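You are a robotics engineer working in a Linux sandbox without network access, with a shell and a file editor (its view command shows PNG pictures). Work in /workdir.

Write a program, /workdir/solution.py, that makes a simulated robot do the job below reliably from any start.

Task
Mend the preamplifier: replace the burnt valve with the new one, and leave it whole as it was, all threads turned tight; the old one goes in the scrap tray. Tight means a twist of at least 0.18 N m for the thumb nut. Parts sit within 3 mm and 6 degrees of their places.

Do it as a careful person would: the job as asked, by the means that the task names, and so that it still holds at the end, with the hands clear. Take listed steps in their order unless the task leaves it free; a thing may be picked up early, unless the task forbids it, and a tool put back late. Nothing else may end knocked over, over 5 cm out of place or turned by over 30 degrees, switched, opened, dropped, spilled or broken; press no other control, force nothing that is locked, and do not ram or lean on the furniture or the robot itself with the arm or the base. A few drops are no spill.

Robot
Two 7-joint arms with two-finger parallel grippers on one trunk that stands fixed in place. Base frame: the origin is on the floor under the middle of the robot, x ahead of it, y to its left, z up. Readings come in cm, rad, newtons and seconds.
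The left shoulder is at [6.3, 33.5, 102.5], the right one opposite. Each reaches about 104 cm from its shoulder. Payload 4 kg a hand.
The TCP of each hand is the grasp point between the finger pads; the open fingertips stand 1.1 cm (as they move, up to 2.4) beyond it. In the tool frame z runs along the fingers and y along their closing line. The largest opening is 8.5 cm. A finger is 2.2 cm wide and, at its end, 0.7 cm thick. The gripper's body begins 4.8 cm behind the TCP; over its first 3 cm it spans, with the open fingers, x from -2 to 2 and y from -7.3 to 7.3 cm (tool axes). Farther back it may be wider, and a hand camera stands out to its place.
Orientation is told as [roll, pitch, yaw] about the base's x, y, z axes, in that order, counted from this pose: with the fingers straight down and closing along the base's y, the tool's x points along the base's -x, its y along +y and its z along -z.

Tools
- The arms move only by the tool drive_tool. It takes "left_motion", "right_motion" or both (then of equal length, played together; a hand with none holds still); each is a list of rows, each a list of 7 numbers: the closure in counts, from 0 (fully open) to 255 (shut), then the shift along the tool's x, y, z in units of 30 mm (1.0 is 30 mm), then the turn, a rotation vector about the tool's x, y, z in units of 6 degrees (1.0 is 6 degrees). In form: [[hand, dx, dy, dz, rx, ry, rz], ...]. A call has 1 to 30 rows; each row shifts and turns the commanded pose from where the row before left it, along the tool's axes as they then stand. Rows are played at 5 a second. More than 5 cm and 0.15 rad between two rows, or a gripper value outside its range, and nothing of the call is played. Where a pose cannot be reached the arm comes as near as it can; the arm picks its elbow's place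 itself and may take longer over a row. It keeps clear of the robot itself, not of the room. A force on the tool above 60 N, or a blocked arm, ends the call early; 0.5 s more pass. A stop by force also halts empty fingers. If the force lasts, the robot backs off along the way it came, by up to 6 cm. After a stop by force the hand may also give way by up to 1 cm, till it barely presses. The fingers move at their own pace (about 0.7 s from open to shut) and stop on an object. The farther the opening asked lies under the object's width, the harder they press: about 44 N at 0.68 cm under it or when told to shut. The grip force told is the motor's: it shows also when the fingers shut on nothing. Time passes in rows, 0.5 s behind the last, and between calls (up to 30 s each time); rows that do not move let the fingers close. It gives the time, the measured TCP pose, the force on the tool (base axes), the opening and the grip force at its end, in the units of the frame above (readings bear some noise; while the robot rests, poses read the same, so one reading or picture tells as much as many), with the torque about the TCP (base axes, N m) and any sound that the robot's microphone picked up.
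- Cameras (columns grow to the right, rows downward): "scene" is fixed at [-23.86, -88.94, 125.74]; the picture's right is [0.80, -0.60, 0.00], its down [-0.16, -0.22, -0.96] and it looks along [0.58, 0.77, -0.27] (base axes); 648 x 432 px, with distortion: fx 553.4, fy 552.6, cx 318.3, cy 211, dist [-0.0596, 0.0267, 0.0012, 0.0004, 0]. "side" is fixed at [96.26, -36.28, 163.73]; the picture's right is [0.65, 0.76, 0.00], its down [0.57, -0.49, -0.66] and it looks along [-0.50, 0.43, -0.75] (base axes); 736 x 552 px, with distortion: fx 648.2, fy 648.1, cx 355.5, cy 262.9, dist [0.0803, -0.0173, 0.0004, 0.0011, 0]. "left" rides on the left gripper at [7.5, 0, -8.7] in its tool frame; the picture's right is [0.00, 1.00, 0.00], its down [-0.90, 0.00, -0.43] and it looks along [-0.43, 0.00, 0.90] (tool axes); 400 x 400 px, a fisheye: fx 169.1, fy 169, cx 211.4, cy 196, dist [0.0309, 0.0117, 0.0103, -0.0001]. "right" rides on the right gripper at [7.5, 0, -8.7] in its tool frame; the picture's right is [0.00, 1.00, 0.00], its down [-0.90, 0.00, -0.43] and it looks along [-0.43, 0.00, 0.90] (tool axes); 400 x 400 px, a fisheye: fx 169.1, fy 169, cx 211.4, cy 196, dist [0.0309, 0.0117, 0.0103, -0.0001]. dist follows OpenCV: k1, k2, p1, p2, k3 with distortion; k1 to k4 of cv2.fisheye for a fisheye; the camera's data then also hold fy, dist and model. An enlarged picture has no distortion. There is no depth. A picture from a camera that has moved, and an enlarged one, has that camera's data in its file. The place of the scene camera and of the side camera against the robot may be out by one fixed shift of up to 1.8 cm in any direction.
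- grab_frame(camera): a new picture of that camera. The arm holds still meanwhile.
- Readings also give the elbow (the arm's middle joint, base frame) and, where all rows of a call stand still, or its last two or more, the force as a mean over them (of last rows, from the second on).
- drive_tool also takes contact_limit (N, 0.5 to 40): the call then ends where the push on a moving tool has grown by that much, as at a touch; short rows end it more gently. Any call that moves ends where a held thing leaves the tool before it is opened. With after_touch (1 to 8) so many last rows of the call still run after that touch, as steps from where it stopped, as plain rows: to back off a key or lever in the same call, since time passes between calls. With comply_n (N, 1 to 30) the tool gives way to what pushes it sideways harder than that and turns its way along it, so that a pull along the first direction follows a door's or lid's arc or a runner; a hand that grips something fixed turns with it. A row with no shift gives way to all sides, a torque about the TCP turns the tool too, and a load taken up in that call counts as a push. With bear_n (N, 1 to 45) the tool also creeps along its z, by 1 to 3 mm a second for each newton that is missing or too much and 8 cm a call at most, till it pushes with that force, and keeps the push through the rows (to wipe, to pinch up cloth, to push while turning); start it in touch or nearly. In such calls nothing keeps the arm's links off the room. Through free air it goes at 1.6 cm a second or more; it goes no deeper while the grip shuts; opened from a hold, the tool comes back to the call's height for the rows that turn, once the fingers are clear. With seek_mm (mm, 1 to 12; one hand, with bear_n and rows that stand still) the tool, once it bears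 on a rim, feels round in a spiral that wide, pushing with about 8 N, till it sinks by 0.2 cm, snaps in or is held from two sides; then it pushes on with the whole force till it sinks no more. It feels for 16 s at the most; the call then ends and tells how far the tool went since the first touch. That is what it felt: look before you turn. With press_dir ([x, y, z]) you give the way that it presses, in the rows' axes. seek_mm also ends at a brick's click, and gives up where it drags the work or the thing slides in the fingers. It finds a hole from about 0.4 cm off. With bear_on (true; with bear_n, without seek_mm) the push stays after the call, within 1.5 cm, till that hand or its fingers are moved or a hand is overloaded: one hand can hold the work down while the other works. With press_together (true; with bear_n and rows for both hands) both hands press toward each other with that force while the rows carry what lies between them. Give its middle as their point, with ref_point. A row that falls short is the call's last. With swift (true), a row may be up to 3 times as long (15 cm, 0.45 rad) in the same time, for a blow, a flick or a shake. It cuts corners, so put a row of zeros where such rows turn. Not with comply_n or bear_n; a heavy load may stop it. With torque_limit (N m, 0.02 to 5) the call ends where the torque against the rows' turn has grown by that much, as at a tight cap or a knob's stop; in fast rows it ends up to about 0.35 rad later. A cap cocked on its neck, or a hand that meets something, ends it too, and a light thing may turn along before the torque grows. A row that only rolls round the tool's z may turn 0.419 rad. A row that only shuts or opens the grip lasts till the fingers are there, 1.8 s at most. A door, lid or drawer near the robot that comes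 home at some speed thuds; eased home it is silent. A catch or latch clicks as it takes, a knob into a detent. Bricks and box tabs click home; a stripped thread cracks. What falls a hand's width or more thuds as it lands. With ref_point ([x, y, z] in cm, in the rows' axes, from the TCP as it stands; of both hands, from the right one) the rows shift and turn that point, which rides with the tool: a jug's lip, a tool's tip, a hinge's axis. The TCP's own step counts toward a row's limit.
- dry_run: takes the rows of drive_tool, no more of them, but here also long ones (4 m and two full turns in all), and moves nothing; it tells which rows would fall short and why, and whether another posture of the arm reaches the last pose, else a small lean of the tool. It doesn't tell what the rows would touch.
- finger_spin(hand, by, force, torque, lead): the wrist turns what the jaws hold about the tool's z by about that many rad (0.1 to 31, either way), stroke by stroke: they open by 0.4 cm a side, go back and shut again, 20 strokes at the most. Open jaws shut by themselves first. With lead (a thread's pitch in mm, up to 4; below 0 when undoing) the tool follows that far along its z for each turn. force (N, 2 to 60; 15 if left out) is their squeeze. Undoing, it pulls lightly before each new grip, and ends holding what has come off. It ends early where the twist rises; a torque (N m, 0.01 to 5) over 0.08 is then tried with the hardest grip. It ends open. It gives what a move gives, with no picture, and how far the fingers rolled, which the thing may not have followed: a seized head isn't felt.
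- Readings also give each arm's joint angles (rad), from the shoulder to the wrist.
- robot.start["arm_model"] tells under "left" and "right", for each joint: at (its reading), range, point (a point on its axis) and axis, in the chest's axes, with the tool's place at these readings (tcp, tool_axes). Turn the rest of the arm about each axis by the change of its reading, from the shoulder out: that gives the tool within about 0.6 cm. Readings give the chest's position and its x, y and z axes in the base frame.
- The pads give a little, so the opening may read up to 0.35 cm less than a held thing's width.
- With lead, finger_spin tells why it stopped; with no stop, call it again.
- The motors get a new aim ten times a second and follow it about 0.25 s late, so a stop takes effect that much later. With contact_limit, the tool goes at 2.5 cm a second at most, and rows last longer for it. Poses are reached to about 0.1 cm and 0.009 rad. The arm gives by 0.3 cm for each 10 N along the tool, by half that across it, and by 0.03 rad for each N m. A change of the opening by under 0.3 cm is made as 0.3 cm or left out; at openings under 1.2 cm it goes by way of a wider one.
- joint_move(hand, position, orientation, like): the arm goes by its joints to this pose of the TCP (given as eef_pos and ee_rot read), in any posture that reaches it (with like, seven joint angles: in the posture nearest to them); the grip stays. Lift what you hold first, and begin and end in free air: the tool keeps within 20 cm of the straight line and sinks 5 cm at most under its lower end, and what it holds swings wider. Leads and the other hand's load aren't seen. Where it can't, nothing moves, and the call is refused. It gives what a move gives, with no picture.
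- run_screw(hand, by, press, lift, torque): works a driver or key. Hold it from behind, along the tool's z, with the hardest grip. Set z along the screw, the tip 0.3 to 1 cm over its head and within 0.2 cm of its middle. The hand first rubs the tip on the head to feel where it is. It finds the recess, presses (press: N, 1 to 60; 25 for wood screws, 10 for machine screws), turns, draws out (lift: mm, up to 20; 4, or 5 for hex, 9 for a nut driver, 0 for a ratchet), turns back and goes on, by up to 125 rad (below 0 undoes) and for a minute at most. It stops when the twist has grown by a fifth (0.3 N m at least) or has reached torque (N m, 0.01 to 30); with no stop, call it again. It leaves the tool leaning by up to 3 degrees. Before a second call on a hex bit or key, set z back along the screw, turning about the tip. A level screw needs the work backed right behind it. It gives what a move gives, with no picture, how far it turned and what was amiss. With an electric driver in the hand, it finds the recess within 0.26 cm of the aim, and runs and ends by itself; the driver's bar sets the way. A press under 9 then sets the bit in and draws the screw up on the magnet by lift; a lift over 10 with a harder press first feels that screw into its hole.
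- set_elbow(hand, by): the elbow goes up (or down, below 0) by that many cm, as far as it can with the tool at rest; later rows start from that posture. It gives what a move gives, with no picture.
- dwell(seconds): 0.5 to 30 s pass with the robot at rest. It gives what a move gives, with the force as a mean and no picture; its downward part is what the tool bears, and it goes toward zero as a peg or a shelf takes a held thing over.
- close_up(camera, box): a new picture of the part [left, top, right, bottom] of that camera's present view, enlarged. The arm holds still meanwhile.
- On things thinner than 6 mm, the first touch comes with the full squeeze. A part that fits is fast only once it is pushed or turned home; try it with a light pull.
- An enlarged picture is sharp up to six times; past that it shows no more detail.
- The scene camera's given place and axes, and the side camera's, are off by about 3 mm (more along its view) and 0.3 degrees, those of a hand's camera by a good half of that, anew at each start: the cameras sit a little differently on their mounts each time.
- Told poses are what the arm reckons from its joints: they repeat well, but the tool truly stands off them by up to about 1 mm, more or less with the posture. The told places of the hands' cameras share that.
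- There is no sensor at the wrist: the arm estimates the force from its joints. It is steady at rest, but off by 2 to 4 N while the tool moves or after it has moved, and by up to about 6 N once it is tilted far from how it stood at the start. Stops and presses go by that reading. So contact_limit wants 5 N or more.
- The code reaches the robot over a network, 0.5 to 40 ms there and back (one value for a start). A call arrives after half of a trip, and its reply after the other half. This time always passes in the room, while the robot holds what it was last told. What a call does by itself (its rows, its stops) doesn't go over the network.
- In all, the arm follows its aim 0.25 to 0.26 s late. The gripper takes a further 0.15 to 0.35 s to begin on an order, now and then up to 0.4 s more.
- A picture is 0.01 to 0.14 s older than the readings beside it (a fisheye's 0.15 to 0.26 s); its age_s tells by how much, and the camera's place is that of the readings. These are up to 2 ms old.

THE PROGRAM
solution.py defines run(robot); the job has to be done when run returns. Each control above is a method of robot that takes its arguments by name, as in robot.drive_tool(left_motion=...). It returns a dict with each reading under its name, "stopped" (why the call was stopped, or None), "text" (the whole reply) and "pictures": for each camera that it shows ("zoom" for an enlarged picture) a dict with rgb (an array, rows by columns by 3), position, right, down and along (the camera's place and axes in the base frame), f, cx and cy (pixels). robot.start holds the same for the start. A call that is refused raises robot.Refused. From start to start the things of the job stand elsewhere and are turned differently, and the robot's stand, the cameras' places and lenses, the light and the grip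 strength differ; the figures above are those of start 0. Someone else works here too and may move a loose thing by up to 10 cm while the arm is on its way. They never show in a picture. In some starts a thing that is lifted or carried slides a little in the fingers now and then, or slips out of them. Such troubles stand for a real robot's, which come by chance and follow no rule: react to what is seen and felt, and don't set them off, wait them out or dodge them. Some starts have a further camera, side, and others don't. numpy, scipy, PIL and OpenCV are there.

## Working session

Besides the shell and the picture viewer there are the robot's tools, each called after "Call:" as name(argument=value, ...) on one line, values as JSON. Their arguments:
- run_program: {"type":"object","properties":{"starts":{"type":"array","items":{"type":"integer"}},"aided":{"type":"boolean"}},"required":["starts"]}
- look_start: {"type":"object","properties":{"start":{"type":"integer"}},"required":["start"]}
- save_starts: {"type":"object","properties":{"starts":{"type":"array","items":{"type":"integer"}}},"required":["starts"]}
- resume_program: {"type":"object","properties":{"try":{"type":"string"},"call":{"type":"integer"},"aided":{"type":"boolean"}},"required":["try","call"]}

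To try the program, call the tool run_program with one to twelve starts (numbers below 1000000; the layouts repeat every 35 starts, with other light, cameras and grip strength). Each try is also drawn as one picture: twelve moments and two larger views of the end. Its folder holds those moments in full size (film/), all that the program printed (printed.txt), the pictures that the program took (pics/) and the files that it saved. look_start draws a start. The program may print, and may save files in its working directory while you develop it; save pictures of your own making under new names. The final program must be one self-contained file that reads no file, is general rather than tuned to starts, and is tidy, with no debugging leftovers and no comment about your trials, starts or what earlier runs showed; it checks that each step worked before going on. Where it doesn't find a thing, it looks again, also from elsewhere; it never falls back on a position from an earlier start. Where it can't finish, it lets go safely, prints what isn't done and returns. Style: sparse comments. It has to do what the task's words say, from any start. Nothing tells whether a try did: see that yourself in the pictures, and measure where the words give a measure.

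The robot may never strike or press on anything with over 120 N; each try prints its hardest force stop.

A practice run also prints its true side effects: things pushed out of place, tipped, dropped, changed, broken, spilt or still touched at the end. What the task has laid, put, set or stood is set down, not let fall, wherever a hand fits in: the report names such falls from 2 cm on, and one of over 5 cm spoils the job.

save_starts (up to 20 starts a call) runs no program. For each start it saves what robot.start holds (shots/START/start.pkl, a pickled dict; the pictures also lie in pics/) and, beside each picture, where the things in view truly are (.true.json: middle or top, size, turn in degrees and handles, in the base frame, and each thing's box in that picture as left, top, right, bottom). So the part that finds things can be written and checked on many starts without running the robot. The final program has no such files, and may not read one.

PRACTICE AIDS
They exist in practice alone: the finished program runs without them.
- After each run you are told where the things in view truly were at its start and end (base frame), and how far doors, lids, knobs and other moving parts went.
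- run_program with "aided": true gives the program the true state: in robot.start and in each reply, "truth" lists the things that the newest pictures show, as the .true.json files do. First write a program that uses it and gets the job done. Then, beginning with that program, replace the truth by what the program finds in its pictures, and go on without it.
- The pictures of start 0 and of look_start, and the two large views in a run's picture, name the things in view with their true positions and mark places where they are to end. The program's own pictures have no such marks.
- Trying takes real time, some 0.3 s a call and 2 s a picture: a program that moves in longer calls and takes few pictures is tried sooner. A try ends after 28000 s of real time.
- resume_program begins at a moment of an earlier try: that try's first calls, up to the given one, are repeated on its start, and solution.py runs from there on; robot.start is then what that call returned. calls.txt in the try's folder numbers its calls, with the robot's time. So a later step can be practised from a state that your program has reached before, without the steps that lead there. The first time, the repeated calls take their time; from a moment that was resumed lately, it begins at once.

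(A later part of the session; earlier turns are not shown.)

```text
truly, at the end (base frame, cm): preamplifier chassis middle [61.9, 14.2, 84.1], turned -92.0 degrees; clamp bar middle [60.0, 14.3, 89.0], turned -92.0 degrees; valve cage middle [31.9, 50.7, 2.8], turned -51.0 degrees; valve middle [60.2, 18.8, 85.0], turned -92.0 degrees; valve middle [60.0, 14.3, 85.0], turned -92.0 degrees; valve middle [65.6, -3.5, 80.9], turned -92.0 degrees; thumb nut middle [62.0, 33.6, 77.7], turned 146.0 degrees; thumb nut middle [54.6, -2.7, 77.7], turned -131.0 degrees; burnt valve middle [59.8, 9.8, 85.0], turned -92.0 degrees; scrap tray top [57.2, -12.8, 77.3], turned -92.0 degrees; preamplifier service board middle [61.9, 14.2, 77.1], turned -92.0 degrees; cassette deck stop button middle [79.5, 11.5, 82.6], slid to -0.0 (shut 0.0, open 0.2); cassette deck forward button middle [79.5, 15.5, 82.6], slid to -0.0 (shut 0.0, open 0.2); cassette deck dub button middle [79.5, 7.5, 82.6], slid to -0.0 (shut 0.0, open 0.2); cassette deck play button middle [79.5, 19.5, 82.6], slid to -0.0 (shut 0.0, open 0.2); cassette deck rewind button middle [79.5, 23.5, 82.6], slid to -0.0 (shut 0.0, open 0.2)
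truly, parts that move: cassette deck forward button slides from 0 (shut) to 2 (open) mm: -0 at the start, -0 to -0 on the way, -0 at the end; cassette deck stop button slides from 0 (shut) to 2 (open) mm: -0 at the start, -0 to -0 on the way, -0 at the end; cassette deck play button slides from 0 (shut) to 2 (open) mm: -0 at the start, -0 to -0 on the way, -0 at the end; cassette deck dub button slides from 0 (shut) to 2 (open) mm: -0 at the start, -0 to -0 on the way, -0 at the end; cassette deck rewind button slides from 0 (shut) to 2 (open) mm: -0 at the start, -0 to -0 on the way, -0 at the end; cassette deck input knob turns from 0 (shut) to 270 (open) degrees: 162 at the start, 162 to 162 on the way, 162 at the end; cassette deck power switch turns from 0 (shut) to 50 (open) degrees: 0 at the start, 0 to 0 on the way, 0 at the end; disc writer write button slides from 0 (shut) to 2 (open) mm: -0 at the start, -0 to -0 on the way, -0 at the end
CAGE #807 [] ([-35.2, -29.6, -74.1], 90)
Trouble CAGE #821 [] ([-35.2, -29.6, -74.1], 90)
Trouble CAGE #836 [] ([-35.2, -29.6, -74.1], 90)
Traceback (most recent call last):
  File "solution.py", line 1673, in run
    try: _run(rec)
         ~~~~^^^^^
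  File "solution.py", line 1515, in run
    while steps and job.persist(*steps[0][1:]):
                    ~~~~~~~~~~~^^^^^^^^^^^^^^^
  File "solution.py", line 1481, in persist
    step(*arguments)
    ~~~~^^^^^^^^^^^^
  File "solution.py", line 1417, in refit
    self.put_aside(part)
    ~~~~~~~~~~~~~~^^^^^^
  File "solution.py", line 1376, in put_aside
    self.take(part, self.parking(part))
    ~~~~~~~~~^^^^^^^^^^^^^^^^^^^^^^^^^^
  File "solution.py", line 1258, in take
    self.grasp(self.reach_for(part, places), part)
               ~~~~~~~~~~~~~~^^^^^^^^^^^^^^
  File "solution.py", line 1233, in reach_for
    if self.locate(arm, part, grip):
       ~~~~~~~~~~~^^^^^^^^^^^^^^^^^
  File "solution.py", line 1618, in _l
    b = part.pose; r = _loc(self, arm, part, grip)
                       ~~~~^^^^^^^^^^^^^^^^^^^^^^^
  File "solution.py", line 967, in locate
    self.hunt(part)
    ~~~~~~~~~^^^^^^
  File "solution.py", line 1050, in hunt
    self.camera_over(arm, self.viewpoint(arm, spot * (1, 1, 0), self.amp[2, 3] + 20, turned), spot)
    ~~~~~~~~~~~~~~~~^^^^^^^^^^^^^^^^^^^^^^^^^^^^^^^^^^^^^^^^^^^^^^^^^^^^^^^^^^^^^^^^^^^^^^^^^^^^^^^
  File "solution.py", line 879, in camera_over
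    self.travel(arm, arm.within_reach(T, 72))
    ~~~~~~~~~~~^^^^^^^^^^^^^^^^^^^^^^^^^^^^^^
  File "solution.py", line 859, in travel
    self.retire()
    ~~~~~~~~~~~^^
  File "solution.py", line 851, in retire
    self.rise()
    ~~~~~~~~~^^
  File "solution.py", line 839, in rise
    self.arm.go(self.raised(self.arm.pose))
    ~~~~~~~~~~~^^^^^^^^^^^^^^^^^^^^^^^^^^^^
  File "solution.py", line 538, in go
    stopped = self.drive(self.rows(T, step or (2.0 if self.load else 3.5)))['stopped']
              ~~~~~~~~~~^^^^^^^^^^^^^^^^^^^^^^^^^^^^^^^^^^^^^^^^^^^^^^^^^^^
  File "solution.py", line 525, in drive
    reply = self.call('drive_tool', **{f'{self.side}_motion': rows[first:first + 30]}, **options)
  File "solution.py", line 476, in call
    reply = getattr(self.robot, control)(**arguments)
  File "solution.py", line 1566, in call
    if _time.time() > _LIMIT: raise SystemError('dev time limit')
                              ^^^^^^^^^^^^^^^^^^^^^^^^^^^^^^^^^^^
SystemError: dev time limit

calls 837 real 3212 began 18:58:39

start 22: the program ran to its end; ended at 1825 s after 870 calls; force stops 0; side effects: valve cage on the floor; picture: runs/041_start22/film.png
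truly, at the start (base frame, cm): preamplifier chassis middle [67.0, -4.5, 84.1], turned -92.0 degrees; valve cage middle [65.1, -4.4, 85.4], turned -92.0 degrees; valve middle [65.3, 0.0, 85.0], turned -92.0 degrees; valve middle [65.1, -4.4, 85.0], turned -92.0 degrees; valve middle [70.9, -22.2, 80.9], turned -92.0 degrees; thumb nut middle [65.4, 3.7, 90.6], turned -92.0 degrees; thumb nut middle [64.8, -12.6, 90.6], turned -92.0 degrees; burnt valve middle [65.0, -8.9, 85.0], turned -92.0 degrees; scrap tray top [62.5, -31.6, 77.3], turned -92.0 degrees; scrap tray middle [62.5, -31.6, 78.4], turned -92.0 degrees
truly, at the end (base frame, cm): preamplifier chassis middle [67.0, -4.5, 84.1], turned -92.0 degrees; clamp bar middle [65.1, -4.4, 89.0], turned -92.0 degrees; valve cage middle [27.7, 16.0, 4.5], turned -93.0 degrees; valve middle [65.3, 0.1, 85.0], turned -92.0 degrees; valve middle [65.1, -4.4, 85.0], turned -92.0 degrees; valve middle [70.9, -22.2, 80.9], turned -92.0 degrees; thumb nut middle [67.3, 14.9, 77.7], turned -117.0 degrees; thumb nut middle [60.0, -21.4, 77.7], turned 73.0 degrees; burnt valve middle [65.0, -8.9, 85.0], turned -92.0 degrees; scrap tray top [62.5, -31.6, 77.3], turned -92.0 degrees; scrap tray middle [62.5, -31.6, 78.4], turned -92.0 degrees; preamplifier service board middle [67.0, -4.5, 77.1], turned -92.0 degrees; preamplifier leaflet middle [69.3, 56.7, 89.3], turned -89.0 degrees; cassette deck power switch middle [85.9, 21.0, 83.5], turned to 0.0 degrees (shut 0.0, open 50.0); cassette deck rewind button middle [84.5, 13.5, 82.6], slid to -0.0 (shut 0.0, open 0.2)
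truly, parts that move: cassette deck dub button slides from 0 (shut) to 2 (open) mm: -0 at the start, -0 to -0 on the way, -0 at the end; cassette deck input knob turns from 0 (shut) to 270 (open) degrees: 162 at the start, 162 to 162 on the way, 162 at the end; cassette deck stop button slides from 0 (shut) to 2 (open) mm: -0 at the start, -0 to -0 on the way, -0 at the end; cassette deck forward button slides from 0 (shut) to 2 (open) mm: -0 at the start, -0 to -0 on the way, -0 at the end; cassette deck play button slides from 0 (shut) to 2 (open) mm: -0 at the start, -0 to -0 on the way, -0 at the end; disc writer write button slides from 0 (shut) to 2 (open) mm: -0 at the start, -0 to -0 on the way, -0 at the end; cassette deck rewind button slides from 0 (shut) to 2 (open) mm: -0 at the start, -0 to -0 on the way, -0 at the end; cassette deck power switch turns from 0 (shut) to 50 (open) degrees: 0 at the start, 0 to 0 on the way, 0 at the end
.2, -72.4], 180)
Trouble CAGE #641 [] ([-19.1, -38.2, -72.4], 180)
Trouble CAGE #658 [] ([-19.1, -38.2, -72.4], 180)
Trouble CAGE #672 [] ([-19.1, -38.2, -72.4], 180)
Trouble CAGE #686 [] ([-19.1, -38.2, -72.4], 180)
Trouble CAGE #700 [] ([-19.1, -38.2, -72.4], 180)
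Trouble: the cage was not found.
Trouble CAGE #718 [] ([-19.1, -38.2, -72.4], 180)
Trouble CAGE #732 [] ([-19.1, -38.2, -72.4], 180)
Trouble CAGE #746 [] ([-19.1, -38.2, -72.4], 180)
Trouble CAGE #760 [] ([-19.1, -38.2, -72.4], 180)
Trouble CAGE #777 [] ([-19.1, -38.2, -72.4], 180)
Trouble CAGE #791 [] ([-19.1, -38.2, -72.4], 180)
Trouble CAGE #805 [] ([-19.1, -38.2, -72.4], 180)
Trouble CAGE #819 [] ([-19.1, -38.2, -72.4], 180)
Trouble: the cage was not found.
Trouble CAGE #838 ['[-0.04, -2.75, 5.17] y-0.14 t0.2,-17.9'] ([-19.1, -38.2, -72.4], 180)
Trouble CAGE #853 [] ([-19.1, -38.2, -72.4], 180)
Trouble CAGE #867 [] ([-19.1, -38.2, -72.4], 180)
Traceback (most recent call last):
  File "solution.py", line 1673, in run
    try: _run(rec)
         ~~~~^^^^^
  File "solution.py", line 1515, in run
    while steps and job.persist(*steps[0][1:]):
                    ~~~~~~~~~~~^^^^^^^^^^^^^^^
  File "solution.py", line 1480, in persist
    self.recover()
    ~~~~~~~~~~~~^^
  File "solution.py", line 1471, in recover
    self.hunt(self.missing)
    ~~~~~~~~~^^^^^^^^^^^^^^
  File "solution.py", line 1050, in hunt
    self.camera_over(arm, self.viewpoint(arm, spot * (1, 1, 0), self.amp[2, 3] + 20, turned), spot)
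    ~~~~~~~~~~~~~~~~^^^^^^^^^^^^^^^^^^^^^^^^^^^^^^^^^^^^^^^^^^^^^^^^^^^^^^^^^^^^^^^^^^^^^^^^^^^^^^^
  File "solution.py", line 879, in camera_over
    self.travel(arm, arm.within_reach(T, 72))
    ~~~~~~~~~~~^^^^^^^^^^^^^^^^^^^^^^^^^^^^^^
  File "solution.py", line 864, in travel
    arm.go(self.raised(T))
    ~~~~~~^^^^^^^^^^^^^^^^
  File "solution.py", line 538, in go
    stopped = self.drive(self.rows(T, step or (2.0 if self.load else 3.5)))['stopped']
              ~~~~~~~~~~^^^^^^^^^^^^^^^^^^^^^^^^^^^^^^^^^^^^^^^^^^^^^^^^^^^
  File "solution.py", line 525, in drive
    reply = self.call('drive_tool', **{f'{self.side}_motion': rows[first:first + 30]}, **options)
  File "solution.py", line 476, in call
    reply = getattr(self.robot, control)(**arguments)
  File "solution.py", line 1566, in call
    if _time.time() > _LIMIT: raise SystemError('dev time limit')
                              ^^^^^^^^^^^^^^^^^^^^^^^^^^^^^^^^^^^
SystemError: dev time limit

calls 868 real 3241 began 18:58:06

start 26: the program ran to its end; ended at 1627 s after 744 calls; force stops 0; side effects: none; picture: runs/041_start26/film.png
truly, at the start (base frame, cm): preamplifier chassis middle [62.3, -1.8, 84.1], turned -90.0 degrees; valve cage middle [60.4, -1.8, 85.4], turned -90.0 degrees; valve middle [60.4, 2.7, 85.0], turned -90.0 degrees; valve middle [60.4, -1.8, 85.0], turned -90.0 degrees; valve middle [66.7, -19.3, 80.9], turned -90.0 degrees; thumb nut middle [60.4, 6.4, 90.6], turned -90.0 degrees; thumb nut middle [60.4, -10.0, 90.6], turned -90.0 degrees; burnt valve middle [60.4, -6.3, 85.0], turned -90.0 degrees; scrap tray top [58.7, -29.0, 77.3], turned -90.0 degrees; scrap tray middle [58.7, -29.0, 78.4], turned -90.0 degrees; preamplifier service board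 middle [62.3, -1.8, 77.1], turned -90.0 degrees
truly, at the end (base frame, cm): preamplifier chassis middle [62.3, -1.8, 84.1], turned -90.0 degrees; clamp bar middle [60.4, -1.8, 89.0], turned -90.0 degrees; valve cage middle [15.2, 12.3, 9.1], turned -74.0 degrees; valve middle [60.4, 2.7, 85.0], turned -90.0 degrees; valve middle [60.4, -1.8, 85.0], turned -90.0 degrees; valve middle [66.7, -19.3, 80.9], turned -90.0 degrees; thumb nut middle [61.7, 17.7, 77.7], turned -98.0 degrees; thumb nut middle [67.9, -26.7, 77.7], turned -63.0 degrees; burnt valve middle [60.4, -6.3, 85.0], turned -90.0 degrees; scrap tray top [58.7, -29.0, 77.3], turned -90.0 degrees; scrap tray middle [58.7, -29.0, 78.4], turned -90.0 degrees; disc writer verify button middle [78.0, -30.3, 80.2], slid to -0.0 (shut 0.0, open 0.2); disc writer write button middle [78.0, -18.7, 80.2], slid to -0.0 (shut 0.0, open 0.2); drum sampler erase button middle [78.5, -47.5, 80.7], slid to -0.0 (shut 0.0, open 0.2); disc writer lid middle [88.2, -24.5, 82.0], turned to -0.0 degrees (shut 0.0, open 100.0); disc writer middle [86.0, -24.5, 78.8], turned -90.0 degrees
truly, parts that move: cassette deck input knob turns from 0 (shut) to 270 (open) degrees: 162 at the start, 162 to 162 on the way, 162 at the end; cassette deck dub button slides from 0 (shut) to 2 (open) mm: -0 at the start, -0 to -0 on the way, -0 at the end; cassette deck stop button slides from 0 (shut) to 2 (open) mm: -0 at the start, -0 to -0 on the way, -0 at the end; disc writer write button slides from 0 (shut) to 2 (open) mm: -0 at the start, -0 to -0 on the way, -0 at the end; cassette deck forward button slides from 0 (shut) to 2 (open) mm: -0 at the start, -0 to -0 on the way, -0 at the end; cassette deck play button slides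 from 0 (shut) to 2 (open) mm: -0 at the start, -0 to -0 on the way, -0 at the end; cassette deck rewind button slides from 0 (shut) to 2 (open) mm: -0 at the start, -0 to -0 on the way, -0 at the end; cassette deck power switch turns from 0 (shut) to 50 (open) degrees: 0 at the start, 0 to 0 on the way, 0 at the end
, 180)
Trouble CAGE #506 [] ([-14.1, -45.1, -67.7], 180)
Trouble CAGE #520 [] ([-14.1, -45.1, -67.7], 180)
Trouble: the cage was not found.
Trouble CAGE #538 [] ([-14.1, -45.1, -67.7], 180)
Trouble CAGE #552 [] ([-14.1, -45.1, -67.7], 180)
Trouble CAGE #566 [] ([-14.1, -45.1, -67.7], 180)
Trouble CAGE #580 [] ([-14.1, -45.1, -67.7], 180)
Trouble CAGE #596 [] ([-14.1, -45.1, -67.7], 180)
Trouble CAGE #610 [] ([-14.1, -45.1, -67.7], 180)
Trouble CAGE #624 [] ([-14.1, -45.1, -67.7], 180)
Trouble CAGE #638 [] ([-14.1, -45.1, -67.7], 180)
Trouble: the cage was not found.
Trouble CAGE #656 [] ([-14.1, -45.1, -67.7], 180)
Trouble CAGE #670 [] ([-14.1, -45.1, -67.7], 180)
Trouble CAGE #684 [] ([-14.1, -45.1, -67.7], 180)
Trouble CAGE #698 [] ([-14.1, -45.1, -67.7], 180)
Trouble CAGE #715 [] ([-14.1, -45.1, -67.7], 180)
Trouble CAGE #729 [] ([-14.1, -45.1, -67.7], 180)
Trouble CAGE #743 [] ([-14.1, -45.1, -67.7], 180)
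Traceback (most recent call last):
  File "solution.py", line 1673, in run
    try: _run(rec)
         ~~~~^^^^^
  File "solution.py", line 1515, in run
    while steps and job.persist(*steps[0][1:]):
                    ~~~~~~~~~~~^^^^^^^^^^^^^^^
  File "solution.py", line 1480, in persist
    self.recover()
    ~~~~~~~~~~~~^^
  File "solution.py", line 1471, in recover
    self.hunt(self.missing)
    ~~~~~~~~~^^^^^^^^^^^^^^
  File "solution.py", line 1050, in hunt
    self.camera_over(arm, self.viewpoint(arm, spot * (1, 1, 0), self.amp[2, 3] + 20, turned), spot)
    ~~~~~~~~~~~~~~~~^^^^^^^^^^^^^^^^^^^^^^^^^^^^^^^^^^^^^^^^^^^^^^^^^^^^^^^^^^^^^^^^^^^^^^^^^^^^^^^
  File "solution.py", line 879, in camera_over
    self.travel(arm, arm.within_reach(T, 72))
    ~~~~~~~~~~~^^^^^^^^^^^^^^^^^^^^^^^^^^^^^^
  File "solution.py", line 864, in travel
    arm.go(self.raised(T))
    ~~~~~~^^^^^^^^^^^^^^^^
  File "solution.py", line 538, in go
    stopped = self.drive(self.rows(T, step or (2.0 if self.load else 3.5)))['stopped']
              ~~~~~~~~~~^^^^^^^^^^^^^^^^^^^^^^^^^^^^^^^^^^^^^^^^^^^^^^^^^^^
  File "solution.py", line 525, in drive
    reply = self.call('drive_tool', **{f'{self.side}_motion': rows[first:first + 30]}, **options)
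  File "solution.py", line 476, in call
    reply = getattr(self.robot, control)(**arguments)
  File "solution.py", line 1566, in call
    if _time.time() > _LIMIT: raise SystemError('dev time limit')
                              ^^^^^^^^^^^^^^^^^^^^^^^^^^^^^^^^^^^
SystemError: dev time limit

calls 744 real 3203 began 18:58:39

start 31: the program ran to its end; ended at 1760 s after 815 calls; force stops 0; side effects: none; picture: runs/041_start31/film.png
truly, at the start (base frame, cm): preamplifier chassis middle [60.7, 1.5, 84.1], turned -91.0 degrees; valve cage middle [58.8, 1.5, 85.4], turned -91.0 degrees; valve middle [58.8, 6.0, 85.0], turned -91.0 degrees; valve middle [58.8, 1.5, 85.0], turned -91.0 degrees; valve middle [65.0, -16.0, 80.9], turned -91.0 degrees; thumb nut middle [58.9, 9.7, 90.6], turned -91.0 degrees; thumb nut middle [58.7, -6.7, 90.6], turned -91.0 degrees; burnt valve middle [58.7, -3.0, 85.0], turned -91.0 degrees; scrap tray top [56.9, -25.6, 77.3], turned -91.0 degrees; scrap tray middle [56.9, -25.6, 78.4], turned -91.0 degrees
truly, at the end (base frame, cm): preamplifier chassis middle [60.7, 1.5, 84.1], turned -91.0 degrees; clamp bar middle [58.8, 1.4, 89.2], turned -91.0 degrees; valve cage middle [55.5, 12.3, 88.3], turned -107.0 degrees; valve middle [58.9, 6.0, 85.0], turned -91.0 degrees; valve middle [58.8, 1.5, 85.0], turned -91.0 degrees; valve middle [65.0, -16.0, 80.9], turned -91.0 degrees; thumb nut middle [60.4, 21.0, 77.7], turned 118.0 degrees; thumb nut middle [54.2, -15.6, 77.7], turned 97.0 degrees; burnt valve middle [58.8, -3.0, 85.0], turned -91.0 degrees; scrap tray top [56.9, -25.6, 77.3], turned -91.0 degrees; scrap tray middle [56.9, -25.6, 78.4], turned -91.0 degrees; disc writer verify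 button middle [78.0, -35.3, 80.2], slid to -0.0 (shut 0.0, open 0.2); disc writer write button middle [78.0, -23.7, 80.2], slid to -0.0 (shut 0.0, open 0.2); drum sampler erase button middle [78.5, -52.5, 80.7], slid to -0.0 (shut 0.0, open 0.2); drum sampler play button middle [81.5, -52.5, 80.7], slid to -0.0 (shut 0.0, open 0.2); disc writer lid middle [88.2, -29.5, 82.0], turned to -0.0 degrees (shut 0.0, open 100.0)
truly, parts that move: cassette deck forward button slides from 0 (shut) to 2 (open) mm: -0 at the start, -0 to -0 on the way, -0 at the end; cassette deck stop button slides from 0 (shut) to 2 (open) mm: -0 at the start, -0 to -0 on the way, -0 at the end; cassette deck play button slides from 0 (shut) to 2 (open) mm: -0 at the start, -0 to -0 on the way, -0 at the end; cassette deck dub button slides from 0 (shut) to 2 (open) mm: -0 at the start, -0 to -0 on the way, -0 at the end; cassette deck rewind button slides from 0 (shut) to 2 (open) mm: -0 at the start, -0 to -0 on the way, -0 at the end; cassette deck input knob turns from 0 (shut) to 270 (open) degrees: 162 at the start, 162 to 162 on the way, 162 at the end; cassette deck power switch turns from 0 (shut) to 50 (open) degrees: 0 at the start, 0 to 0 on the way, 0 at the end; cable tester test button slides from 0 (shut) to 2 (open) mm: -0 at the start, -0 to -0 on the way, -0 at the end
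11.3], 73)
Trouble CAGE #564 [] ([-10.9, -3.6, 11.3], 73)
Trouble CAGE #578 [] ([-10.9, -3.6, 11.3], 73)
Trouble CAGE #592 [] ([-10.9, -3.6, 11.3], 73)
Trouble: the cage was not found.
Trouble CAGE #610 [] ([-10.9, -3.6, 11.3], 73)
Trouble CAGE #624 [] ([-10.9, -3.6, 11.3], 73)
Trouble CAGE #638 [] ([-10.9, -3.6, 11.3], 73)
Trouble CAGE #652 [] ([-10.9, -3.6, 11.3], 73)
Trouble CAGE #666 [] ([-10.9, -3.6, 11.3], 73)
Trouble CAGE #682 [] ([-10.9, -3.6, 11.3], 73)
Trouble CAGE #696 [] ([-10.9, -3.6, 11.3], 73)
Trouble CAGE #710 [] ([-10.9, -3.6, 11.3], 73)
Trouble: the cage was not found.
Trouble CAGE #728 [] ([-10.9, -3.6, 11.3], 73)
Trouble CAGE #742 [] ([-10.9, -3.6, 11.3], 73)
Trouble CAGE #756 [] ([-10.9, -3.6, 11.3], 73)
Trouble CAGE #770 [] ([-10.9, -3.6, 11.3], 73)
Trouble CAGE #784 [] ([-10.9, -3.6, 11.3], 73)
Trouble CAGE #800 [] ([-10.9, -3.6, 11.3], 73)
Trouble CAGE #814 [] ([-10.9, -3.6, 11.3], 73)
Traceback (most recent call last):
  File "solution.py", line 1673, in run
    try: _run(rec)
         ~~~~^^^^^
  File "solution.py", line 1515, in run
    while steps and job.persist(*steps[0][1:]):
                    ~~~~~~~~~~~^^^^^^^^^^^^^^^
  File "solution.py", line 1480, in persist
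    self.recover()
    ~~~~~~~~~~~~^^
  File "solution.py", line 1471, in recover
    self.hunt(self.missing)
    ~~~~~~~~~^^^^^^^^^^^^^^
  File "solution.py", line 1050, in hunt
    self.camera_over(arm, self.viewpoint(arm, spot * (1, 1, 0), self.amp[2, 3] + 20, turned), spot)
    ~~~~~~~~~~~~~~~~^^^^^^^^^^^^^^^^^^^^^^^^^^^^^^^^^^^^^^^^^^^^^^^^^^^^^^^^^^^^^^^^^^^^^^^^^^^^^^^
  File "solution.py", line 879, in camera_over
    self.travel(arm, arm.within_reach(T, 72))
    ~~~~~~~~~~~^^^^^^^^^^^^^^^^^^^^^^^^^^^^^^
  File "solution.py", line 864, in travel
    arm.go(self.raised(T))
    ~~~~~~^^^^^^^^^^^^^^^^
  File "solution.py", line 538, in go
    stopped = self.drive(self.rows(T, step or (2.0 if self.load else 3.5)))['stopped']
              ~~~~~~~~~~^^^^^^^^^^^^^^^^^^^^^^^^^^^^^^^^^^^^^^^^^^^^^^^^^^^
  File "solution.py", line 525, in drive
    reply = self.call('drive_tool', **{f'{self.side}_motion': rows[first:first + 30]}, **options)
  File "solution.py", line 476, in call
    reply = getattr(self.robot, control)(**arguments)
  File "solution.py", line 1566, in call
    if _time.time() > _LIMIT: raise SystemError('dev time limit')
                              ^^^^^^^^^^^^^^^^^^^^^^^^^^^^^^^^^^^
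SystemError: dev time limit

calls 815 real 3228 began 18:58:06
```

```bash
cd /workdir && for d in runs/041_*; do echo $d; grep -A2 -E "INJECTED|left the tool" $d/log.txt | grep -E "INJECTED|CAGE" | cut -c1-150; grep -E "^Trouble" $d/log.txt | grep -A2 "INJECTED" | grep CAGE | cut -c1-130; done 2>/dev/null; python dev/slips.py '02[01]_*' '030_*' '041_start70*' 2>&1 | cut -c1-330
```

```text
runs/041_start1
Trouble INJECTED cage at [ 0.   0.  15.6]
Trouble INJECTED cage at [ 0.1  0.  15.5]
Trouble INJECTED cage at [-0.1  0.1 24.9]
Trouble CAGE #244 ['[0.05, -0.2, 8.41] y0.20 t-0.2,-0.1'] ([0.1, -0.1, 8.5], 0)
Trouble CAGE #289 ['[-0.07, -0.21, 8.42] y0.55 t-0.5,0.2'] ([-0.1, -0.1, 8.5], 0)
Trouble CAGE #334 ['[0.05, -0.21, 8.4] y-0.63 t-0.3,0.2'] ([0.0, -0.1, 8.5], 0)
runs/041_start13
Trouble INJECTED cage at [ 0.1 -0.  14.1]
Trouble INJECTED cage at [-20.3  -4.   24.7]
Trouble CAGE #422 [] ([-31.8, -54.5, -74.1], 90)
runs/041_start17
Trouble INJECTED cage at [-24.   -4.7  11.7]
Trouble INJECTED cage at [-7.5 -9.  24.8]
Trouble CAGE #277 ['[-24.01, -4.74, 4.2] y-0.35 t-0.5,-0.3'] ([-24.0, -4.7, 4.5], 0)
Trouble CAGE #314 [] ([-35.2, -29.6, -74.1], 90)
runs/041_start2
Trouble INJECTED cage at [ 0.1  0.1 15.6]
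Trouble INJECTED cage at [-22.2  -4.4  24.8]
Trouble CAGE #324 ['[0.02, 0.04, 8.34] y-0.34 t-0.3,0.7'] ([0.0, -0.0, 8.5], 0)
Trouble CAGE #362 [] ([-15.5, -50.4, -72.4], 0)
runs/041_start22
Trouble INJECTED cage at [-24.   -4.8  11.6]
Trouble INJECTED cage at [-24.   -4.7  10. ]
Trouble INJECTED cage at [-4.5 -9.  24.7]
Trouble CAGE #280 ['[-24.05, -4.69, 4.33] y-0.08 t-0.1,0.2'] ([-24.0, -4.9, 4.5], 0)
Trouble CAGE #358 ['[-0.1, -0.07, 9.81] y-0.38 t-0.9,2.2'] ([-19.1, -38.2, -72.4], 180)
runs/041_start26
Trouble INJECTED cage at [-7.6 -9.  24.7]
Trouble CAGE #301 [] ([-14.1, -45.1, -67.7], 180)
runs/041_start31
Trouble INJECTED cage at [-12.9  -2.7  24.7]
Trouble CAGE #257 [] ([-10.9, -3.6, 11.3], 73)
runs/041_start5
Trouble INJECTED cage at [-14.7  -2.9  24.8]
Trouble CAGE #414 ['[-7.79, 4.87, 10.67] y0.60 t10.1,-2.3'] ([-13.0, -0.5, 10.5], 74)
runs/041_start703
runs/041_start709
runs/041_start730
Trouble INJECTED cage at [-16.5  -3.3  24.8]
Trouble CAGE #245 [] ([-13.4, -43.2, -73.6], 97)
runs/041_start8
Trouble INJECTED cage at [ 0.  -0.  24.8]
Trouble INJECTED cage at [-16.7  -3.4  25. ]
Trouble CAGE #409 ['[-0.11, 0.29, 8.25] y0.39 t-0.5,-1.5'] ([-0.3, 0.1, 8.4], 0)
Trouble CAGE #445 [] ([-38.5, -43.1, -74.2], 90)
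020_start0 held 247s 
020_start12 held 254s 224 cage +16s [0.1,0.0,0.6] t5
020_start18 held 253s 230 cage +8s [-0.1,0.0,0.7]; 459 cage +4s [0.0,-0.0,0.5]
020_start25 held 253s 
020_start3 held 261s 
020_start32 held 269s 
021_start1 held 0s 
021_start10 held 256s 
021_start11 held 256s 477 cage +4s [-0.0,-0.0,0.3]; 640 nut +2s DROP
021_start13 held 33s 160 nut +5s DROP t90
021_start14 held 258s 
021_start2 held 258s 457 cage +6s [-0.0,-0.1,0.4]
021_start4 held 272s 274 cage +4s [0.1,0.0,0.7]; 452 bar +4s DROP; 473 bar +4s DROP; 493 bar +2s DROP
021_start5 held 254s 
021_start6 held 261s 123 nut +2s [0.0,0.1,1.1] t4; 406 bar +4s [-0.0,-0.0,0.4]
021_start7 held 336s 
021_start8 held 274s 556 nut +7s DROP; 581 nut +4s DROP; 676 nut +9s [-0.0,0.1,0.3]
021_start9 held 205s 190 nut +7s DROP; 278 cage +41s [0.3,0.1,-0.1]; 294 cage +62s [0.3,-0.0,-0.1] t4; 325 cage +103s [0.4,0.0,-0.2] t4
030_start1 held 251s 
030_start15 held 266s 
030_start16 held 257s 365 bar +2s DROP
030_start17 held 225s 
030_start19 held 259s 243 nut +19s [0.1,-0.3,-0.0]; 350 cage +16s [-0.1,0.1,0.6]
030_start22 held 263s 263 bar +7s [-0.2,-0.0,0.3]
030_start24 held 256s 
030_start27 held 262s 
030_start29 held 198s 467 bar +4s [0.0,-0.1,0.5]; 468 bar +5s DROP t97
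030_start31 held 263s 480 cage +23s [0.1,0.0,0.5]
030_start34 held 345s 523 nut +4s DROP t180; 644 nut +4s DROP t38
030_start4 held 260s 528 nut +3s DROP
041_start703 held 298s 
041_start709 held 262s 477 cage +4s [-0.0,-0.1,0.8]
```

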